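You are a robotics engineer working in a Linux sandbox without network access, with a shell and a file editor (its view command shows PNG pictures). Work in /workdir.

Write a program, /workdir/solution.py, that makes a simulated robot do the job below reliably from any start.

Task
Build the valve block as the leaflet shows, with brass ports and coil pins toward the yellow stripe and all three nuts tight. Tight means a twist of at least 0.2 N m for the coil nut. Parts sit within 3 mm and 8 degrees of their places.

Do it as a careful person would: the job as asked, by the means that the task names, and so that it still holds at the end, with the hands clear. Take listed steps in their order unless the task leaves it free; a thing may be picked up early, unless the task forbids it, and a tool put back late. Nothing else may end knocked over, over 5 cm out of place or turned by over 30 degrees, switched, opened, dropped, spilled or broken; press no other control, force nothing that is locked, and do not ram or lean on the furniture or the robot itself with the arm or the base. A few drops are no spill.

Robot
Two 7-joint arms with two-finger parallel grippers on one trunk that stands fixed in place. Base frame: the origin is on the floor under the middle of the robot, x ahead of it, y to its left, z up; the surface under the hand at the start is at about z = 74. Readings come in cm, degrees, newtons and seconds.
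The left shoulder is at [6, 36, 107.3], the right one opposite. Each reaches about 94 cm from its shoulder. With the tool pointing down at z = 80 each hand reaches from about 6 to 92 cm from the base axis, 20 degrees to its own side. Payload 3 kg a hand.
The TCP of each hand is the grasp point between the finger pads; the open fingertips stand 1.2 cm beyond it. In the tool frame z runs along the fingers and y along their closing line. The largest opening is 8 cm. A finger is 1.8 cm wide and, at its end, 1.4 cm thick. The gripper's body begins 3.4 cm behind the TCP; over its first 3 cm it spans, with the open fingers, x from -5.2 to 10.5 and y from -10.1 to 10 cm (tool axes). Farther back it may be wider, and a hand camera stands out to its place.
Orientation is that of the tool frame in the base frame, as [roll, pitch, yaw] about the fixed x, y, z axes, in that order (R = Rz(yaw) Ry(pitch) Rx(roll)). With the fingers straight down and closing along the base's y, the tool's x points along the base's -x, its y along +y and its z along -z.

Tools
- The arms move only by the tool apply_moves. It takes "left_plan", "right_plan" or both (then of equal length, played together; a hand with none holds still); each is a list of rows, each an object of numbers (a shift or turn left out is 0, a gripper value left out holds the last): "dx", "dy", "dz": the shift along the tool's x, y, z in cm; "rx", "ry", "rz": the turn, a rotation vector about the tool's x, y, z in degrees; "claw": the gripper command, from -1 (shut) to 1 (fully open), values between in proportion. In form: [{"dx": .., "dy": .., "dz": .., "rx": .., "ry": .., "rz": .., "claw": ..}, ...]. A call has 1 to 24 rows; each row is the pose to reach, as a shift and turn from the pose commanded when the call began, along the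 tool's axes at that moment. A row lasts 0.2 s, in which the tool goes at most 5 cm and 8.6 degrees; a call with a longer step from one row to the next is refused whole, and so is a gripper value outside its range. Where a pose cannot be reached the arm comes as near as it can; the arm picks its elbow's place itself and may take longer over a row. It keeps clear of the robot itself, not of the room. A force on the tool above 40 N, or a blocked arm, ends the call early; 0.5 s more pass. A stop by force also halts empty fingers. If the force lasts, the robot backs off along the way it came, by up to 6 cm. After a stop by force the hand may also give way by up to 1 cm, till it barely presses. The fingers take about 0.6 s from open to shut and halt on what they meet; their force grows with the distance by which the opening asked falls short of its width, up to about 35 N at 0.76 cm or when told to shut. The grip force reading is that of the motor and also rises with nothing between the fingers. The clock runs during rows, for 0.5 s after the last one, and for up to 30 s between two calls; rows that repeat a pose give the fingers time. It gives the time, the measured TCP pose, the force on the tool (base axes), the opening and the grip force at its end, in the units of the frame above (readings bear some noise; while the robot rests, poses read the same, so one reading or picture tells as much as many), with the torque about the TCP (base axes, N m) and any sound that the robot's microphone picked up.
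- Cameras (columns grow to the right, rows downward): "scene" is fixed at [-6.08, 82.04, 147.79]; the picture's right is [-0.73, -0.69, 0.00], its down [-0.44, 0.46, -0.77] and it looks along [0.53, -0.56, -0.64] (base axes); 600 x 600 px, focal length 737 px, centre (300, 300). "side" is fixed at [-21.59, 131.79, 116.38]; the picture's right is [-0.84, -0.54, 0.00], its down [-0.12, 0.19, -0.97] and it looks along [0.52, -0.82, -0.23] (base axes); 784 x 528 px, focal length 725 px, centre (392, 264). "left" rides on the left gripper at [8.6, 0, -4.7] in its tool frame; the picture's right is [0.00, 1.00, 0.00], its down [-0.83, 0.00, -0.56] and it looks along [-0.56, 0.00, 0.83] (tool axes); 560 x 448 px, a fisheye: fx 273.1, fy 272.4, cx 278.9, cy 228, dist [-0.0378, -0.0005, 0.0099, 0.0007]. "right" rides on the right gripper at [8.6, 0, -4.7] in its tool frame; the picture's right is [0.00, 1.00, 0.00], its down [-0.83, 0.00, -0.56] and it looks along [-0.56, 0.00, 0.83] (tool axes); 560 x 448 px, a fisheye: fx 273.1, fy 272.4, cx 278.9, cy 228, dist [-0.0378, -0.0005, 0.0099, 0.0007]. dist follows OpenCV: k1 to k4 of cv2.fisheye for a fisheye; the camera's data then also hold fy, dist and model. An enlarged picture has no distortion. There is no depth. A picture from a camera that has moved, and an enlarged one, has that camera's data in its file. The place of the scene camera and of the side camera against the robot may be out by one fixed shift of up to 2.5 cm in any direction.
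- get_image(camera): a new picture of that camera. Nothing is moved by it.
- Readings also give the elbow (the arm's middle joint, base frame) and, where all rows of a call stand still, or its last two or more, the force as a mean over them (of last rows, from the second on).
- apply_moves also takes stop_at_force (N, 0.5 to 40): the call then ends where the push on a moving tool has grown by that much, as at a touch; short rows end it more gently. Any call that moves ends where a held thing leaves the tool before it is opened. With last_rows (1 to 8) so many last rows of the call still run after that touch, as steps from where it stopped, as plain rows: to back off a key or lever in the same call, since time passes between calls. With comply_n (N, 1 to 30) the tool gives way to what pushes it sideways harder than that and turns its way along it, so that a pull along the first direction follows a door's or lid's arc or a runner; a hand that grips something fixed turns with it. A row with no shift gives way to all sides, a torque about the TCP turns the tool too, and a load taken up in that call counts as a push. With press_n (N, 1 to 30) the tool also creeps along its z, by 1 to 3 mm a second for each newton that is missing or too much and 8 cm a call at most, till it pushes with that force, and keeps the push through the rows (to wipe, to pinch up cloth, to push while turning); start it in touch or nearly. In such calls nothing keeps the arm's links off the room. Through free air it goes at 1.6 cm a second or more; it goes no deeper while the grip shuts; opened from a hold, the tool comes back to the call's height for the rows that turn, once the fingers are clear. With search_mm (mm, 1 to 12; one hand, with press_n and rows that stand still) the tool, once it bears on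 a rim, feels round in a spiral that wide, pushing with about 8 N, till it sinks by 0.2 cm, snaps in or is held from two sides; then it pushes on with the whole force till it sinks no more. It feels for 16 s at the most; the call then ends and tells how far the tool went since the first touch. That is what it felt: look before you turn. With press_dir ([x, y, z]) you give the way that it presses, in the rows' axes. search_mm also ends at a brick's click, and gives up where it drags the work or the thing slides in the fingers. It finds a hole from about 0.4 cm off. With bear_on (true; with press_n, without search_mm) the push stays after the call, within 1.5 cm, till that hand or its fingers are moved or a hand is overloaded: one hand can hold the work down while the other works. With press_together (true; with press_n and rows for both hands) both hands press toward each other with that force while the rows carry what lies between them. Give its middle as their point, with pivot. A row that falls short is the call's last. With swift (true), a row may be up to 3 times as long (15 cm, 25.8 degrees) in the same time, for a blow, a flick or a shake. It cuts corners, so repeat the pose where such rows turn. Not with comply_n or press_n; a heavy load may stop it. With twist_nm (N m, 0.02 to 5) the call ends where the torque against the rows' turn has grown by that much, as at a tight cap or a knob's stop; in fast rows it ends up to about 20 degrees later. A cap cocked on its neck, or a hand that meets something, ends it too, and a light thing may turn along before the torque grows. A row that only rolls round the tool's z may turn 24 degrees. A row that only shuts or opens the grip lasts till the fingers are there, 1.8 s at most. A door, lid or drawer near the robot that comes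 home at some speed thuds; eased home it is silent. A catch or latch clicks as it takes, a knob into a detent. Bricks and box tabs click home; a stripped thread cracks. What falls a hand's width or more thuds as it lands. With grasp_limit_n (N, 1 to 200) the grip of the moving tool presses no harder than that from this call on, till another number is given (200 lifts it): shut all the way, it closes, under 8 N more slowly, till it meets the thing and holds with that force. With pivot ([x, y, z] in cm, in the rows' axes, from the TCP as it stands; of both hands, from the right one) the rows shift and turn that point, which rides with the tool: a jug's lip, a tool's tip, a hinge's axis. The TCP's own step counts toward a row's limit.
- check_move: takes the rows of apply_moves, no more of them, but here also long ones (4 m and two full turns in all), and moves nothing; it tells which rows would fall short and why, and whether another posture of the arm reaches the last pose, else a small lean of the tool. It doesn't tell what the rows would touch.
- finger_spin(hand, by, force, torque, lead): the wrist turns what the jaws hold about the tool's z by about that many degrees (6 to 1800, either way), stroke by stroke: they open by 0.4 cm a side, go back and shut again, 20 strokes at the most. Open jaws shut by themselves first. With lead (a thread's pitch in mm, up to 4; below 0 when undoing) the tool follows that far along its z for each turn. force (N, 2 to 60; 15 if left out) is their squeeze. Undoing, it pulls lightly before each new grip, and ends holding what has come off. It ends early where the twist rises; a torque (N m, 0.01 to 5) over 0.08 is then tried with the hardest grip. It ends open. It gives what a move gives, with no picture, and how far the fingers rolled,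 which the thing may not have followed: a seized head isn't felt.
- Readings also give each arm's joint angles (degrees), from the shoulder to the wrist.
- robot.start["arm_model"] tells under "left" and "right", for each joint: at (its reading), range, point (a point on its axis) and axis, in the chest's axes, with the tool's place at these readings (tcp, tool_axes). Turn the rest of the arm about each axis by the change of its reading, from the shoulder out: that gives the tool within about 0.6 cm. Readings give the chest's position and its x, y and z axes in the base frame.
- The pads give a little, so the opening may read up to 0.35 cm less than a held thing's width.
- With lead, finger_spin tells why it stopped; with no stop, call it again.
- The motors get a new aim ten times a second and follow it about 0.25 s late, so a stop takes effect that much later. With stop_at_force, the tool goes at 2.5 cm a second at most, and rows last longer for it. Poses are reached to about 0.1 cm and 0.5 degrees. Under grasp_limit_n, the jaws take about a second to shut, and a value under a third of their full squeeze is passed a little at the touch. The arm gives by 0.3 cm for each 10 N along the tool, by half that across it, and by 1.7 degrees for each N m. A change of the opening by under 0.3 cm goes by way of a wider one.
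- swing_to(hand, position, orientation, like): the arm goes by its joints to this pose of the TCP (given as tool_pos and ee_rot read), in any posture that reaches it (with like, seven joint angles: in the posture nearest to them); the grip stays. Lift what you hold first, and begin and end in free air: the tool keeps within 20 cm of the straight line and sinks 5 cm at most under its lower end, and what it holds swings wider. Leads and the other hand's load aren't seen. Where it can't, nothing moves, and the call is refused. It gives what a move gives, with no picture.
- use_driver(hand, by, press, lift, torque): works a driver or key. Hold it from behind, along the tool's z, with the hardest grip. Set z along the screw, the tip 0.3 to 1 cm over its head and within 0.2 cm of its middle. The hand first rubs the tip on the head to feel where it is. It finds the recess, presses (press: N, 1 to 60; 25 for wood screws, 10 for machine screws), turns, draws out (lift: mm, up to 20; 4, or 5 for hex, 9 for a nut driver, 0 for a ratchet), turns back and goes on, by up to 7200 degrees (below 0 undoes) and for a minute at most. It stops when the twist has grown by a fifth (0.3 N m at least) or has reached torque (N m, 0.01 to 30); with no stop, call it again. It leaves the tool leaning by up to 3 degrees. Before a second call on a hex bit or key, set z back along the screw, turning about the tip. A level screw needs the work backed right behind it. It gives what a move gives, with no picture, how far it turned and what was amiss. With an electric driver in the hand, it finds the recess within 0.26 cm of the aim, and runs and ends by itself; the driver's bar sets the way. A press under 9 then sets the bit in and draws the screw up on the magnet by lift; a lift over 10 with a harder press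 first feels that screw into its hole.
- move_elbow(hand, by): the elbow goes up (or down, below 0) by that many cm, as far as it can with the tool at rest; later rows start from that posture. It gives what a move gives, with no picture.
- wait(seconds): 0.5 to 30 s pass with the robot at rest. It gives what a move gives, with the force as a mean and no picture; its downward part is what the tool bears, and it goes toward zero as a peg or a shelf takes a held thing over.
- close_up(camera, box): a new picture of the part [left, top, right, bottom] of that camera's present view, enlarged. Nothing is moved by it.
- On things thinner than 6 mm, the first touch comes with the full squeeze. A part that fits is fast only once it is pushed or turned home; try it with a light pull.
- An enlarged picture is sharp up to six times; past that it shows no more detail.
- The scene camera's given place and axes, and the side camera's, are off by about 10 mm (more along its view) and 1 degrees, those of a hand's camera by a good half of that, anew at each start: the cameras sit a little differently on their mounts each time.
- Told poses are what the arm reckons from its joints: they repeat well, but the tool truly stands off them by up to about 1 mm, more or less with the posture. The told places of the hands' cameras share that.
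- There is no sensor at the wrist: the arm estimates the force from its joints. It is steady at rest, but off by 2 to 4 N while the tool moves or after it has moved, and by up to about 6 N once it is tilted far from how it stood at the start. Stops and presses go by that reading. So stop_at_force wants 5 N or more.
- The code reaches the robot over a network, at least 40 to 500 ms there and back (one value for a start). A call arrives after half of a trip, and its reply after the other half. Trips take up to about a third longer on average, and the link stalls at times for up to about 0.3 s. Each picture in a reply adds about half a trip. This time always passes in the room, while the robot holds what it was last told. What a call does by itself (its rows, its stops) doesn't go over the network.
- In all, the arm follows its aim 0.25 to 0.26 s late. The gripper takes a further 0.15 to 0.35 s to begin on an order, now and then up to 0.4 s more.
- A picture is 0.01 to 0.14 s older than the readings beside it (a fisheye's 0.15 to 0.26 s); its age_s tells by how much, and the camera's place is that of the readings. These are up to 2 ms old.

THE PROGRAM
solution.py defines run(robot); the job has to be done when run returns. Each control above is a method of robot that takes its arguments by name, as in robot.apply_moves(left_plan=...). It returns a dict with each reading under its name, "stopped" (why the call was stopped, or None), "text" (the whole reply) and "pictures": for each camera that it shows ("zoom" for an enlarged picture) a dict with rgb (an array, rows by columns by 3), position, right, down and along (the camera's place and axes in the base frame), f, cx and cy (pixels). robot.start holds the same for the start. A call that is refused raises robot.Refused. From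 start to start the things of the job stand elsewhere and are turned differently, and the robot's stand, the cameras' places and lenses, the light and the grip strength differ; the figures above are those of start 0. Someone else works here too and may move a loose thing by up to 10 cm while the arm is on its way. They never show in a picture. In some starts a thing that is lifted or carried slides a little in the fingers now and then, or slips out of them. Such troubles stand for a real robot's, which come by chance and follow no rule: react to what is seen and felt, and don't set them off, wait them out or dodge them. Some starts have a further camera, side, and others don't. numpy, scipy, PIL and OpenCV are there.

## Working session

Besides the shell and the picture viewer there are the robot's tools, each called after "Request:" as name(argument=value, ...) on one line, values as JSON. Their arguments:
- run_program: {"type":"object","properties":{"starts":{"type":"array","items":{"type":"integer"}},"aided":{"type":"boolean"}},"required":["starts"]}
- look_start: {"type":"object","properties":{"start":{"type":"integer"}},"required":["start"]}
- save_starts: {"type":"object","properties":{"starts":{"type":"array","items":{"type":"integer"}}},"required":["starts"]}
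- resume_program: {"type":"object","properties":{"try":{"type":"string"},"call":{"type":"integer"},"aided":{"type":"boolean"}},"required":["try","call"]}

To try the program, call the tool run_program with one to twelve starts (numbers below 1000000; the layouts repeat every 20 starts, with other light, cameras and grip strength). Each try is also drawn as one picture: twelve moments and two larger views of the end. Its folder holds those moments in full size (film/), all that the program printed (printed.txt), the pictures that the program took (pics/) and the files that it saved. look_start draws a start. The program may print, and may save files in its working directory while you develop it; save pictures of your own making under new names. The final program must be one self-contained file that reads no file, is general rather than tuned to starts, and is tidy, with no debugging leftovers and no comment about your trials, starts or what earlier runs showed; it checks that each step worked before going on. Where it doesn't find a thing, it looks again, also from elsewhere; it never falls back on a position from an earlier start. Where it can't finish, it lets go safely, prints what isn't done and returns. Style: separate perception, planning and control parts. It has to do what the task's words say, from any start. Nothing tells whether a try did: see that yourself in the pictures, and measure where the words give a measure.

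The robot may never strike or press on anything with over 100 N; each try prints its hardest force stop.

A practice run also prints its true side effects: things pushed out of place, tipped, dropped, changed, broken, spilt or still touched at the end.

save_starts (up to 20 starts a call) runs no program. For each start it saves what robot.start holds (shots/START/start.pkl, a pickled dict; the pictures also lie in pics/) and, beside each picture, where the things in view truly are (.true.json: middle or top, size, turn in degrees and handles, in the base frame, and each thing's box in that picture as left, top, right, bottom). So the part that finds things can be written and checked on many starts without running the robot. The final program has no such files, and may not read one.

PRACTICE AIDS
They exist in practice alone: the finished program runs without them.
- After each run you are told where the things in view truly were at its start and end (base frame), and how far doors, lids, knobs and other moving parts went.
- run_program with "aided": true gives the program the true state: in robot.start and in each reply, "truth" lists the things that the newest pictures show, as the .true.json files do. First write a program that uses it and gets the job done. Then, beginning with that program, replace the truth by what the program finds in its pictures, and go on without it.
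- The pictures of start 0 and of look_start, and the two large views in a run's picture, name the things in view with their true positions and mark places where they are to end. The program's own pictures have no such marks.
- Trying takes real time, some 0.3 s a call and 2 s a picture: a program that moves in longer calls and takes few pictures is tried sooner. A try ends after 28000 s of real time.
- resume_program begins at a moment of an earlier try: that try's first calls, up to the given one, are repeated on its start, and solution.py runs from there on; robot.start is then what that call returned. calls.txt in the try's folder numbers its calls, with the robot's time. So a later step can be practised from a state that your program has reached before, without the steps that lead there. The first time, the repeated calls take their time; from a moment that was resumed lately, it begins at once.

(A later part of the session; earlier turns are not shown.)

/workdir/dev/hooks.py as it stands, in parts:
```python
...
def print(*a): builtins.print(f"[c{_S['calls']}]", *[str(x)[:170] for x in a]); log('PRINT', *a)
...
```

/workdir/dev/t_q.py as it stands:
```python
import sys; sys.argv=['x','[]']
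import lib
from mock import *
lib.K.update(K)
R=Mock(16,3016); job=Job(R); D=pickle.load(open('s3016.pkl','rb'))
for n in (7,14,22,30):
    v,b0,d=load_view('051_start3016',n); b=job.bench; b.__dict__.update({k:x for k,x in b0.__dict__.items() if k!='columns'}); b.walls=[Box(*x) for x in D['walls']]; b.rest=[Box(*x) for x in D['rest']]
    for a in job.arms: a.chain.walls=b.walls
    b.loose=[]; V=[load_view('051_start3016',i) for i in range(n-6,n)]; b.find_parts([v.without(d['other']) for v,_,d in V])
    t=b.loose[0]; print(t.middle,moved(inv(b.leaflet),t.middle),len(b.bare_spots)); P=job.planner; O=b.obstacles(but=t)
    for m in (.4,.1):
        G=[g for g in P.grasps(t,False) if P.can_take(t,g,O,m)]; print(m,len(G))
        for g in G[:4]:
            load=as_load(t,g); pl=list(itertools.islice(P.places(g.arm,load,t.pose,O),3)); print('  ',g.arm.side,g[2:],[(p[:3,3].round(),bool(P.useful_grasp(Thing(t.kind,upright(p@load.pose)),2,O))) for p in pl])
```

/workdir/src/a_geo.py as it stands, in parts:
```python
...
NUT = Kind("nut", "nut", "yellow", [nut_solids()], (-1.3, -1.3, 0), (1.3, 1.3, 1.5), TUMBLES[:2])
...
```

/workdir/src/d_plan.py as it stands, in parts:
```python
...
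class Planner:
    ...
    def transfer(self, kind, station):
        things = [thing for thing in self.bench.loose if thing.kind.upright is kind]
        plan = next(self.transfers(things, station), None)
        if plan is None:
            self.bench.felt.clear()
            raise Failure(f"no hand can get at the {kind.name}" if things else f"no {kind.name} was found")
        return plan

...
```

```bash
cd /workdir; head -c 3500 runs/051_start3016/log.txt; cd dev; cat >> t_q.py <<'E'
    try: pl=P.transfer(NUT,2); print('PLAN',pl.grasp[2:],pl.relay[:3,3])
    except Failure as e: print('FAIL',e)
E
time python3 t_q.py
```

```text
[1036s c9 p2] change_posture left [-19.31 -21.79  -0.02 138.24  -4.09  74.92 -17.88] -> None [-18.7 -21.6  -0.6 138.1  -4.3  74.9 -17.5]
[1048s c18 p6] find_leaflet -> [ 80.27  18.    74.    -0.    -0.   -93.  ] 
[1048s c18 p6] find_fixtures -> None [ 45.1    9.85  74.01   0.     0.   -57.26]
[1048s c18 p6] find_parts -> None (nut@[78.58  9.25 74.    0.    0.    0.  ])
[1048s c18 p6] recover  -> None 
[1048s c18 p6] transfer  nut 2 -> (nut@[78.58  9.25 74.    0.    0.    0.  ], (9.05, left, 350, -18, 0, 0, 0.50, 4.40), [ 57.31  12.36  75.72 154.68  72.13 -24.5 ]) 
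[1062s c21 p7] fit_edges -> agree 0.31 [79.66  9.15 74.    0.    0.   -1.25] 
[1062s c21 p7] fit_edges -> agree 0.36 [80.19  9.04 74.    0.    0.   -1.52] 
[1062s c21 p7] fit_edges -> agree 0.45 [ 79.37   9.1   74.     0.     0.   -30.93] 
[1062s c21 p7] fit_edges -> agree 0.99 [ 79.32   9.15  73.99   0.     0.   144.67] 
[1062s c21 p7] fit_edges -> agree 0.99 [ 79.32   9.15  73.99   0.     0.   144.72] 
[1062s c21 p7] fit_edges -> agree 0.50 [ 79.32   9.13  74.     0.     0.   -34.61] 
[1062s c21 p7] sight_lying -> 6.64 0.99 nut#2 [ 79.32   9.15  73.99   0.     0.   144.72] 
[1062s c21 p7] sight_part -> None nut#2@[ 79.32   9.15  73.99   0.     0.   144.72] mid [79.32  9.15 75.27] None
[1062s c21 p7] transfer RAISED Failure('no hand can get at the nut')
[1062s c21 p7] PRINT Station 3: no hand can get at the nut.
[1082s c33 p10] change_posture left [-35.95 -18.12  -0.05 135.2   -7.36  72.81 -33.22] -> None [-35.5 -18.2  -0.6 135.2  -7.3  72.8 -33.2]
[1091s c40 p13] find_leaflet -> [ 80.27  18.    74.    -0.    -0.   -92.  ] 
[1091s c40 p13] find_fixtures -> None [ 45.1    9.85  74.01   0.     0.   -57.26]
[1091s c40 p13] find_parts -> None (nut@[79.36  8.95 74.    0.    0.    0.  ])
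[1091s c40 p13] recover  -> None 
[1110s c44 p13] change_posture left [ 35.19  14.93  -0.   132.59  -0.01  32.48  67.93] -> None [ 34.8  15.1   0.4 132.4   0.1  32.6  68. ]
[1111s c46 p14] fit_edges -> agree 0.64 [ 45.22   9.92  73.99   0.     0.   -57.2 ] 
[1111s c46 p14] sight_on_post   nut 2 -> None 
[1111s c46 p14] transfer  nut 2 -> (nut@[79.36  8.95 74.    0.    0.    0.  ], (9.12, left, 0, -18, 0, 0, 0.50, 4.40), [ 57.24  12.41  75.72 146.74  84.72 -23.24]) 
[1117s c48 p15] fit_edges -> agree 0.36 [79.82  9.12 74.    0.    0.    1.57] 
[1117s c48 p15] fit_edges -> agree 0.37 [80.12  9.27 74.    0.    0.    1.53] 
[1117s c48 p15] fit_edges -> agree 0.38 [ 79.37   9.12  74.     0.     0.   -41.28] 
[1117s c48 p15] fit_edges -> agree 0.94 [ 79.26   9.18  74.     0.     0.   144.73] 
[1117s c48 p15] fit_edges -> agree 0.94 [ 79.26   9.18  74.     0.     0.   144.79] 
[1117s c48 p15] fit_edges -> agree 0.38 [ 79.36   9.12  74.     0.     0.   -41.18] 
[1117s c48 p15] sight_lying -> 6.53 0.94 nut#2 [ 79.26   9.18  74.     0.     0.   144.79] 
[1117s c48 p15] sight_part -> None nut#2@[ 79.26   9.18  74.     0.     0.   144.79] mid [79.26  9.18 75.27] None
[1117s c48 p15] transfer RAISED Failure('no hand can get at the nut')
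[1117s c48 p15] PRINT Station 3: no hand can get at the nut.
[1134s c58 p17] change_posture left [-26.12 -28.53  -0.04 144.35  -8.23  73.43 -38.17] -> None [-25.2 -28.7  -0.9 144.4  -8.6  73.5 -38. ]
[1146s c67 p21] find_leaflet -> [ 79.95  18.    74.    -0.    -0.   -92.  ] 
[1146s c67 p21] find_fixtures -> None [ 45.03   9.82  73.99   0.     0.   -57.2 ]
[1146s c67 p21] find_parts -> None (nut@[78.76  9.05 74.    0.    0.    0.  ])
[1146s c67 p21] recover  -> None 
[1166s c71 [78.64  8.97 74.92] [ 9.1  -1.16  0.92] 283
0.4 3
   left (0, -18, 0, 0, 0.5, 4.4) [(array([57., 12., 76.]), True), (array([57., 12., 76.]), True), (array([57., 12., 76.]), True)]
   left (0, -24, 0, 0, 0.5, 4.4) [(array([57., 12., 76.]), True), (array([57., 12., 76.]), True), (array([57., 12., 76.]), True)]
   right (0, -24, 0, 0, 0.5, 4.4) [(array([48., -9., 76.]), True), (array([48., -9., 76.]), True), (array([48., -9., 76.]), True)]
0.1 10
   left (0, -18, 0, 0, 0, 4.4) [(array([57., 12., 76.]), True), (array([57., 12., 76.]), True), (array([57., 12., 76.]), True)]
   left (350, -18, 0, 0, 0.5, 4.4) [(array([57., 12., 76.]), True), (array([57., 12., 76.]), True), (array([57., 12., 76.]), True)]
   left (0, -18, 0, 0, 0.5, 4.4) [(array([57., 12., 76.]), True), (array([57., 12., 76.]), True), (array([57., 12., 76.]), True)]
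   left (350, -24, 0, 0, 0.5, 4.4) [(array([57., 12., 76.]), True), (array([57., 12., 76.]), True), (array([57., 12., 76.]), True)]
PLAN (0, -18, 0, 0, 0.5, 4.4) [57.24 12.41 75.72]
[79.35  8.94 74.92] [ 9.09 -0.61  0.92] 289
0.4 0
0.1 1
   left (0, -18, 0, 0, 0.5, 4.4) [(array([57., 12., 76.]), True), (array([57., 12., 76.]), True), (array([57., 12., 76.]), True)]
PLAN (0, -18, 0, 0, 0.5, 4.4) [57.24 12.41 75.72]
[78.76  9.05 74.92] [ 8.99 -0.88  0.92] 281
0.4 1
   left (0, -18, 0, 0, 0.5, 4.4) [(array([57., 12., 76.]), True), (array([57., 12., 76.]), True), (array([57., 12., 76.]), True)]
0.1 6
   left (0, -18, 0, 0, 0.5, 4.4) [(array([57., 12., 76.]), True), (array([57., 12., 76.]), True), (array([57., 12., 76.]), True)]
   left (0, -24, 0, 0, 0.5, 4.4) [(array([57., 12., 76.]), True), (array([57., 12., 76.]), True), (array([57., 12., 76.]), True)]
   left (180, 42, 0, 0, -0.5, 4.4) [(array([57., 12., 76.]), True), (array([57., 12., 76.]), True), (array([57., 12., 76.]), True)]
   right (180, 42, 0, 0, -0.5, 4.4) [(array([48., -9., 76.]), True), (array([48., -9., 76.]), True), (array([48., -9., 76.]), True)]
PLAN (0, -18, 0, 0, 0.5, 4.4) [57.24 12.41 75.72]
[79.11  8.93 74.92] [ 9.1  -0.85  0.92] 283
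0.4 0
0.1 2
   left (0, -18, 0, 0, 0.5, 4.4) [(array([57., 12., 76.]), True), (array([57., 12., 76.]), True), (array([57., 12., 76.]), True)]
   left (0, -24, 0, 0, 0.5, 4.4) [(array([57., 12., 76.]), True), (array([57., 12., 76.]), True), (array([57., 12., 76.]), True)]
PLAN (0, -18, 0, 0, 0.5, 4.4) [57.24 12.41 75.72]
real	0m28.350s
user	0m28.363s
sys	0m0.227s
```

```bash
cd /workdir; sed -n '/^class Thing/,/^def /p' src/b_see.py | head -60; sed -n '/^class Bench/,$p' src/b_see.py; cat dev/t_drop2.py
```

```text
class Thing:
    def __init__(self, kind, pose, quality=1.0):
        self.kind, self.pose, self.quality = kind, pose, quality

    @property
    def middle(self):
        return moved(self.pose, self.kind.middle)

    @property
    def leans(self):
        return self.pose[2, 2] < 0.999

    def lies_like(self, other):
        return self.kind is other.kind and near(self.pose, other.pose, 1.6, 20 if other.leans else 8) and (
            other.leans or not self.leans)

    def box(self, margin=0.0):
        return box(self.kind.low - margin, self.kind.high + margin, self.pose)


class Bench:
    """What is known of the table and the things on it."""

    def __init__(self, columns=()):
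        self.columns = list(columns)
        self.leaflet = self.manifold = None
        self.stacks = [[] for _ in STATIONS]
        self.loose, self.walls, self.rest = [], [], []
        self.felt, self.not_found = [], []
        self.bare_spots = np.zeros((0, 3))

    def post(self, station, height=0.0):
        return self.manifold @ station_pose(station, height)

    def seat(self, station, kind):
        return self.post(station, SEAT[kind.layer])

    def leaflet_boxes(self, hem=0.0):
        """The leaflet, with a margin all round but for a hem of that width along its lower edge."""
        if self.leaflet is None:
            return []
        sheet = self.leaflet @ turn("x", -LEAFLET_LEAN)
        boxes = [box((-21, 0, hem), (21, 1, 29.7), sheet)]
        boxes += [box((-21, height * np.tan(np.radians(LEAFLET_LEAN)), 0), (21, 19.3, height), self.leaflet)
                  for height in (5, 10, 16)]
        return [item._replace(radius=1.0) for item in boxes] + ([box((-21, 0, 0), (21, 1, hem), sheet)] if hem else [])

    def block_boxes(self):
        if self.manifold is None:
            return []
        boxes = [box((-8.5, -3.2, 0), (8.5, 3.2, BLOCK_TOP), self.manifold),
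                 box((-9.4, -0.9, 0), (10.6, 0.9, 2.3), self.manifold)]
        for station, stack in enumerate(self.stacks):
            boxes.append(box((-0.4, -0.4, 0), (0.4, 0.4, POST_TOP - 0.15), self.post(station))._replace(radius=0.15))
            boxes += [box(solid.points.min(0), solid.points.max(0), self.seat(station, kind))
                      for kind in stack for solid in kind.model[0]]
        return boxes

    def fixed_boxes(self, hem=0.0):
        return self.leaflet_boxes(hem) + self.walls + self.columns
class Bench:
    """What is known of the table and the things on it."""

    def __init__(self, columns=()):
        self.columns = list(columns)
        self.leaflet = self.manifold = None
        self.stacks = [[] for _ in STATIONS]
        self.loose, self.walls, self.rest = [], [], []
        self.felt, self.not_found = [], []
        self.bare_spots = np.zeros((0, 3))

    def post(self, station, height=0.0):
        return self.manifold @ station_pose(station, height)

    def seat(self, station, kind):
        return self.post(station, SEAT[kind.layer])

    def leaflet_boxes(self, hem=0.0):
        """The leaflet, with a margin all round but for a hem of that width along its lower edge."""
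        if self.leaflet is None:
            return []
        sheet = self.leaflet @ turn("x", -LEAFLET_LEAN)
        boxes = [box((-21, 0, hem), (21, 1, 29.7), sheet)]
        boxes += [box((-21, height * np.tan(np.radians(LEAFLET_LEAN)), 0), (21, 19.3, height), self.leaflet)
                  for height in (5, 10, 16)]
        return [item._replace(radius=1.0) for item in boxes] + ([box((-21, 0, 0), (21, 1, hem), sheet)] if hem else [])

    def block_boxes(self):
        if self.manifold is None:
            return []
        boxes = [box((-8.5, -3.2, 0), (8.5, 3.2, BLOCK_TOP), self.manifold),
                 box((-9.4, -0.9, 0), (10.6, 0.9, 2.3), self.manifold)]
        for station, stack in enumerate(self.stacks):
            boxes.append(box((-0.4, -0.4, 0), (0.4, 0.4, POST_TOP - 0.15), self.post(station))._replace(radius=0.15))
            boxes += [box(solid.points.min(0), solid.points.max(0), self.seat(station, kind))
                      for kind in stack for solid in kind.model[0]]
        return boxes

    def fixed_boxes(self, hem=0.0):
        return self.leaflet_boxes(hem) + self.walls + self.columns

    def obstacles(self, but=None):
        """All that the hand keeps off, but a part to be taken; for that one it may go up to the leaflet's edge."""
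        loose = [thing.box() for thing in self.loose if thing is not but]
        return self.fixed_boxes(3.0 if but else 0.0) + self.block_boxes() + self.rest + self.felt + loose

    def find_fixtures(self, views):
        """Finds the leaflet and the manifold in views of the whole table."""
        self.leaflet, model, matches = find_leaflet(views), block_model(self.stacks), []
        for view in (view.without(self.leaflet_boxes()) for view in views):
            if any(self.stacks):
                matches.append(locate(view, model, locate(view, model, self.manifold, 12, 48, detail=4).pose, 2, 8))
            else:
                matches += search(view, MANIFOLD, TABLE)
        best = max(matches, key=lambda match: match.quality, default=None)
        if not best or best.quality < 0.4:
            raise Failure("the manifold was not found")
        self.manifold = best.pose

    def find_parts(self, views, held=()):
        """Finds the parts that are neither fitted nor held, and bare places on the table."""
        grid, bare = table_map(views)
        remembered = [Thing(thing.kind, thing.pose, min(thing.quality, 0.45)) for thing in self.loose
                      if not bare[norm((grid - thing.middle)[..., :2], axis=2) < 1.2].any()]
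        printed = [item._replace(pose=raised(item.pose, 3.5)) for item in self.leaflet_boxes()]
        self.loose, known = [], printed + [item._replace(radius=0.3) for item in self.block_boxes()]
        elsewhere = sum(self.stacks, list(held))
        for kind in (PLATE, *BODIES, COIL, NUT):
            wanted = (1 if kind in BODIES else len(STATIONS)) - elsewhere.count(kind)
            if wanted:
                views = [view.without(known + (self.rest if kind is COIL else [])) for view in views]
                found = self.candidates(views, kind, remembered)[:wanted]
                self.loose += found
                known = [thing.box(0.2) for thing in found]
                if kind is PLATE and not self.rest:
                    self.rest = rest_under(found)
        for thing in self.loose:
            bare |= norm(grid - thing.middle, axis=2) < norm(thing.box().half) + 1
        depth = cv2.distanceTransform(np.pad(bare, 1).astype(np.uint8), cv2.DIST_L2, 5)[1:-1, 1:-1]
        self.bare_spots = grid[::3, ::3][depth[::3, ::3] > 7]

    def candidates(self, views, kind, remembered):
        """What may be parts of a kind, the likeliest first. Those that a close look did not bear out count less."""
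        things = [Thing(kind, match.pose, match.quality) for view in views
                  for match in search(view, kind, resting_heights(kind)[0])]
        things += [thing for thing in remembered if thing.kind.upright is kind]
        for thing in things:
            thing.quality -= 0.1 * sum(other.kind.upright is kind and norm(other.middle - thing.middle) < 2.4
                                       for other in self.not_found)
        found = []
        for thing in sorted(things, key=lambda thing: -thing.quality):
            if thing.quality > 0.33 and all(norm(thing.middle - other.middle) > 2.4 for other in found):
                found.append(thing)
        return found

    def find_walls(self, views):
        """Places the wall and its pillar, which stand by the table's near right corner."""
        grid, bare = table_map(views)
        right = grid[np.argmax(bare.sum(1) > 20), 0, 1]
        front = grid[0, np.argmax(bare[grid[:, 0, 1] < right + 40].sum(0) > 15), 0]
        corner = shift(front, right, TABLE)
        self.walls = [box((3, -40, 0), (80, -11.5, 90), corner), box((6, -40, 0), (16, -7.7, 90), corner)]

    def sight_manifold(self, view):
        """Measures the manifold's pose from close by."""
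        model = block_model(self.stacks)
        match = locate(view, model, level(self.manifold), 2.0, 6)
        fit = fit_edges(view, model, match.pose)
        if fit.agreement + match.quality < 0.8:
            raise Failure("the manifold is not where it was")
        self.manifold = fit.pose

    def sight_part(self, view, thing):
        """Measures from close by how a loose part lies."""
        kind, view = thing.kind.upright, view.without(self.block_boxes(), before=thing.middle + UP)
        best = sight_lying(view, kind.faces, thing.middle)
        if best.merit and best.agreement < 0.78 and kind.layer in ("plate", "body"):
            best = sight_leaning(view, best)
        if best.agreement < 0.55:
            self.not_found.append(thing)
            raise Failure(f"the {kind.name} is not where it was")
        thing.kind, thing.pose = best.kind, best.pose

    def sight_on_post(self, view, kind, station):
        """The pose of a part on a station's post, told from its seat, or None if there is none."""
        seat = self.seat(station, kind)
        heights = np.arange(0, POST_TOP - SEAT[kind.layer] + 0.1, 0.2)
        match = match_model(view, kind.model, [seat @ shift(z=height) @ turn("z", yaw) for height in heights
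                                               for yaw in (0, -7, 7, -15, 15, -25, 25)], 0.0)
        if match.quality < 0.3:
            return None
        top = match.pose[2, 3] + kind.high[2] - TABLE
        if top < POST_TOP:
            view = view.without([box((-0.6, -0.6, top), (0.6, 0.6, POST_TOP), self.post(station))])
        start = shift(*(seat - match.pose)[:2, 3]) @ match.pose
        fit = fit_edges(view, kind.model, start, (0.03, 0.03, 1, 0, 0, 20))
        return inv(seat) @ fit.pose if fit.agreement > 0.4 else None


def rest_under(plates):
    """The boxes of the seal plates' rest, if the plates lie in a row as they do on it."""
    for first, middle, last in itertools.permutations([plate.middle for plate in plates], 3):
        if norm((first + last) / 2 - middle) < 1.2 and norm(last - first) < 14:
            pose = shift(*middle[:2], TABLE) @ turn("z", heading(last - first))
            pedestals = [box((x - 0.8, -1.8, 0), (x + 0.8, 1.8, REST_HEIGHT), pose) for x in (-6.2, 0, 6.2)]
            return pedestals + [box((-8.5, -2, 0), (8.5, 2, REST_FLOOR - 0.2), pose)]
    return []


def resting_heights(kind):
    return (TABLE + REST_HEIGHT, TABLE + REST_FLOOR, TABLE) if kind is PLATE else (TABLE,)


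Sighting = namedtuple("Sighting", "merit agreement kind pose")


def judged(view, kind, pose, play=LYING):
    """A part fitted to the picture from about that pose. Its merit grows with the edges and the area explained."""
    fit = fit_edges(view, kind.model, pose, play)
    area = match_model(view, kind.model, [fit.pose], 0, kind.colour, detail=20).score
    return Sighting(fit.agreement + 3 * np.log(max(area, 1.0)), fit.agreement, kind, fit.pose)


def sight_lying(view, faces, point):
    """The likeliest way in which a part that shows at about that point lies flat on one of these faces."""
    sightings = [Sighting(0.0, 0.0, faces[0], shift(*(point - faces[0].middle)))]
    for kind in faces:
        yaws, spin = ((0,), 0) if kind.is_round else ((0, 90, 180, 270), 42)
        for height, yaw in itertools.product(resting_heights(kind), yaws):
            guess = level(shift(*point) @ turn("z", yaw) @ shift(*-kind.middle), height)
            match = locate(view, kind.model, guess, 2.5, spin, colour=kind.colour)
            if match.quality > 0.35:
                sightings.append(judged(view, kind, match.pose))
    return max(sightings, key=lambda sighting: sighting.merit)


def sight_leaning(view, flat):
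    """How a part leans on something, where that explains the picture better than its lying flat."""
    kind, pose = flat.kind, flat.pose
    for step in (16, 6):
        poses = [pose @ shift(*kind.middle) @ to_pose((0, 0, 0, *angles)) @ shift(*-kind.middle)
                 for angles in itertools.product((0, -step, step), (0, -step, step), (0, -step / 2, step / 2))]
        pose = match_model(view, kind.model, poses, 0.8, kind.colour).pose
        _, quality, pose = locate(view, kind.model, pose, 0.5, 0, depth=1.0, colour=kind.colour)
    leaning = judged(view, kind, pose, (1, 1, 1, 20, 20, 20))
    better = quality > 0.5 and leaning.merit > flat.merit and leaning.agreement > flat.agreement + 0.08
    return leaning if better and Thing(kind, leaning.pose).leans else flat


def sight_bare_manifold(view, pose):
    """Where the manifold, which may lie either way round, seems to be to a camera that is not calibrated."""
    match = max((locate(view, MANIFOLD.model, pose @ turn("z", yaw), 3.5, 4, depth=2, detail=7) for yaw in (0, 180)),
                key=lambda match: match.score)
    return fit_edges(view, MANIFOLD.model, match.pose, (2, 2, 2, 2, 2, 20))


def sight_in_hand(view, kind, hand, pose):
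    """The pose in the hand's frame of a part that is held between the pads, at about that pose."""
    tilted = [hand @ turn("y", tilt) @ pose for tilt in (0, -6, 6, -14, 14)]
    starts = match_model(view, kind.model, tilted, 1.0).pose, hand @ pose
    fit = max((fit_edges(view, kind.model, start, HELD, hand) for start in starts), key=lambda fit: fit.agreement)
    if fit.agreement < 0.5:
        raise Failure(f"the {kind.name} does not lie in the hand as it should")
    return inv(hand) @ fit.pose


def slid_in_hand(pose, first_seen, now_seen, eye):
    """A held part's pose after the slide between two sightings from that eye, all in the hand's frame.

    Across the pads the camera tells the place outright. Along its line of sight it judges poorly, so a small
    level slide is put down to that.
    """
    slide = now_seen @ inv(first_seen)
    level_axis, sight = np.cross((0, 1, 0), pose[:3, 2]), 0.5 * UP - eye
    illusion = sight / (sight @ level_axis) * np.clip(slide[:3, 3] @ level_axis, -0.6, 0.6)
    pose = shift(*-illusion) @ slide @ pose
    pose[1, 3] = now_seen[1, 3]
    return pose


def is_seated(kind, place):
    """Whether a part that shows at that pose from its seat is down on it, or a nut well on its thread."""
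    return place is not None and place[2, 3] < 0.4 and (kind is NUT or abs(heading(place[:3, 0])) < 6)
from t_drop import *
def case2(i):
    r=np.random.default_rng(i); R,job,kind=setup(int(r.integers(20)),3,2); b=job.bench
    t=next(t for t in b.loose if t.kind is kind); face=kind.faces[r.integers(len(kind.faces))]; yaw=r.uniform(0,360)
    if A[1]=='L': solid=[o._replace(radius=0) for o in b.leaflet_boxes()]; goal=moved(b.leaflet,(r.uniform(-10,21),0,0)); u=b.leaflet[:3,1]
    else:
        solid=b.block_boxes(); goal=moved(b.manifold,(r.uniform(-8,8),0,0)); u=(goal-t.middle)*(1,1,0); u/=norm(u)
    for s in np.arange(-22,1,.1):
        q=level(shift(*goal+s*u)@turn('z',yaw)@shift(*-face.middle))
        if clearance(np.concatenate([moved(q,x.points) for x in face.model[0]]),solid)<=0: break
    back=r.uniform(0.1,1.2); t.kind,t.pose=face,shift(*-back*u)@q; return job,t,back
for i in eval(A[0]):
    job,t,back=case2(i); b=job.bench; t0=time.time(); k=t.kind.upright
    try: pl=job.planner.transfer(k,2); res='ok'
    except Failure as e: res='FAIL'
    F=b.leaflet if A[1]=='L' else b.manifold
    print(i,res,k.faces.index(t.kind),t.middle[:2].round(),f'back {back:.1f}',moved(inv(F),t.middle)[:2].round(1),round(heading((inv(F)@t.pose)[:3,0])),f'{time.time()-t0:.0f}s',flush=True)
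```

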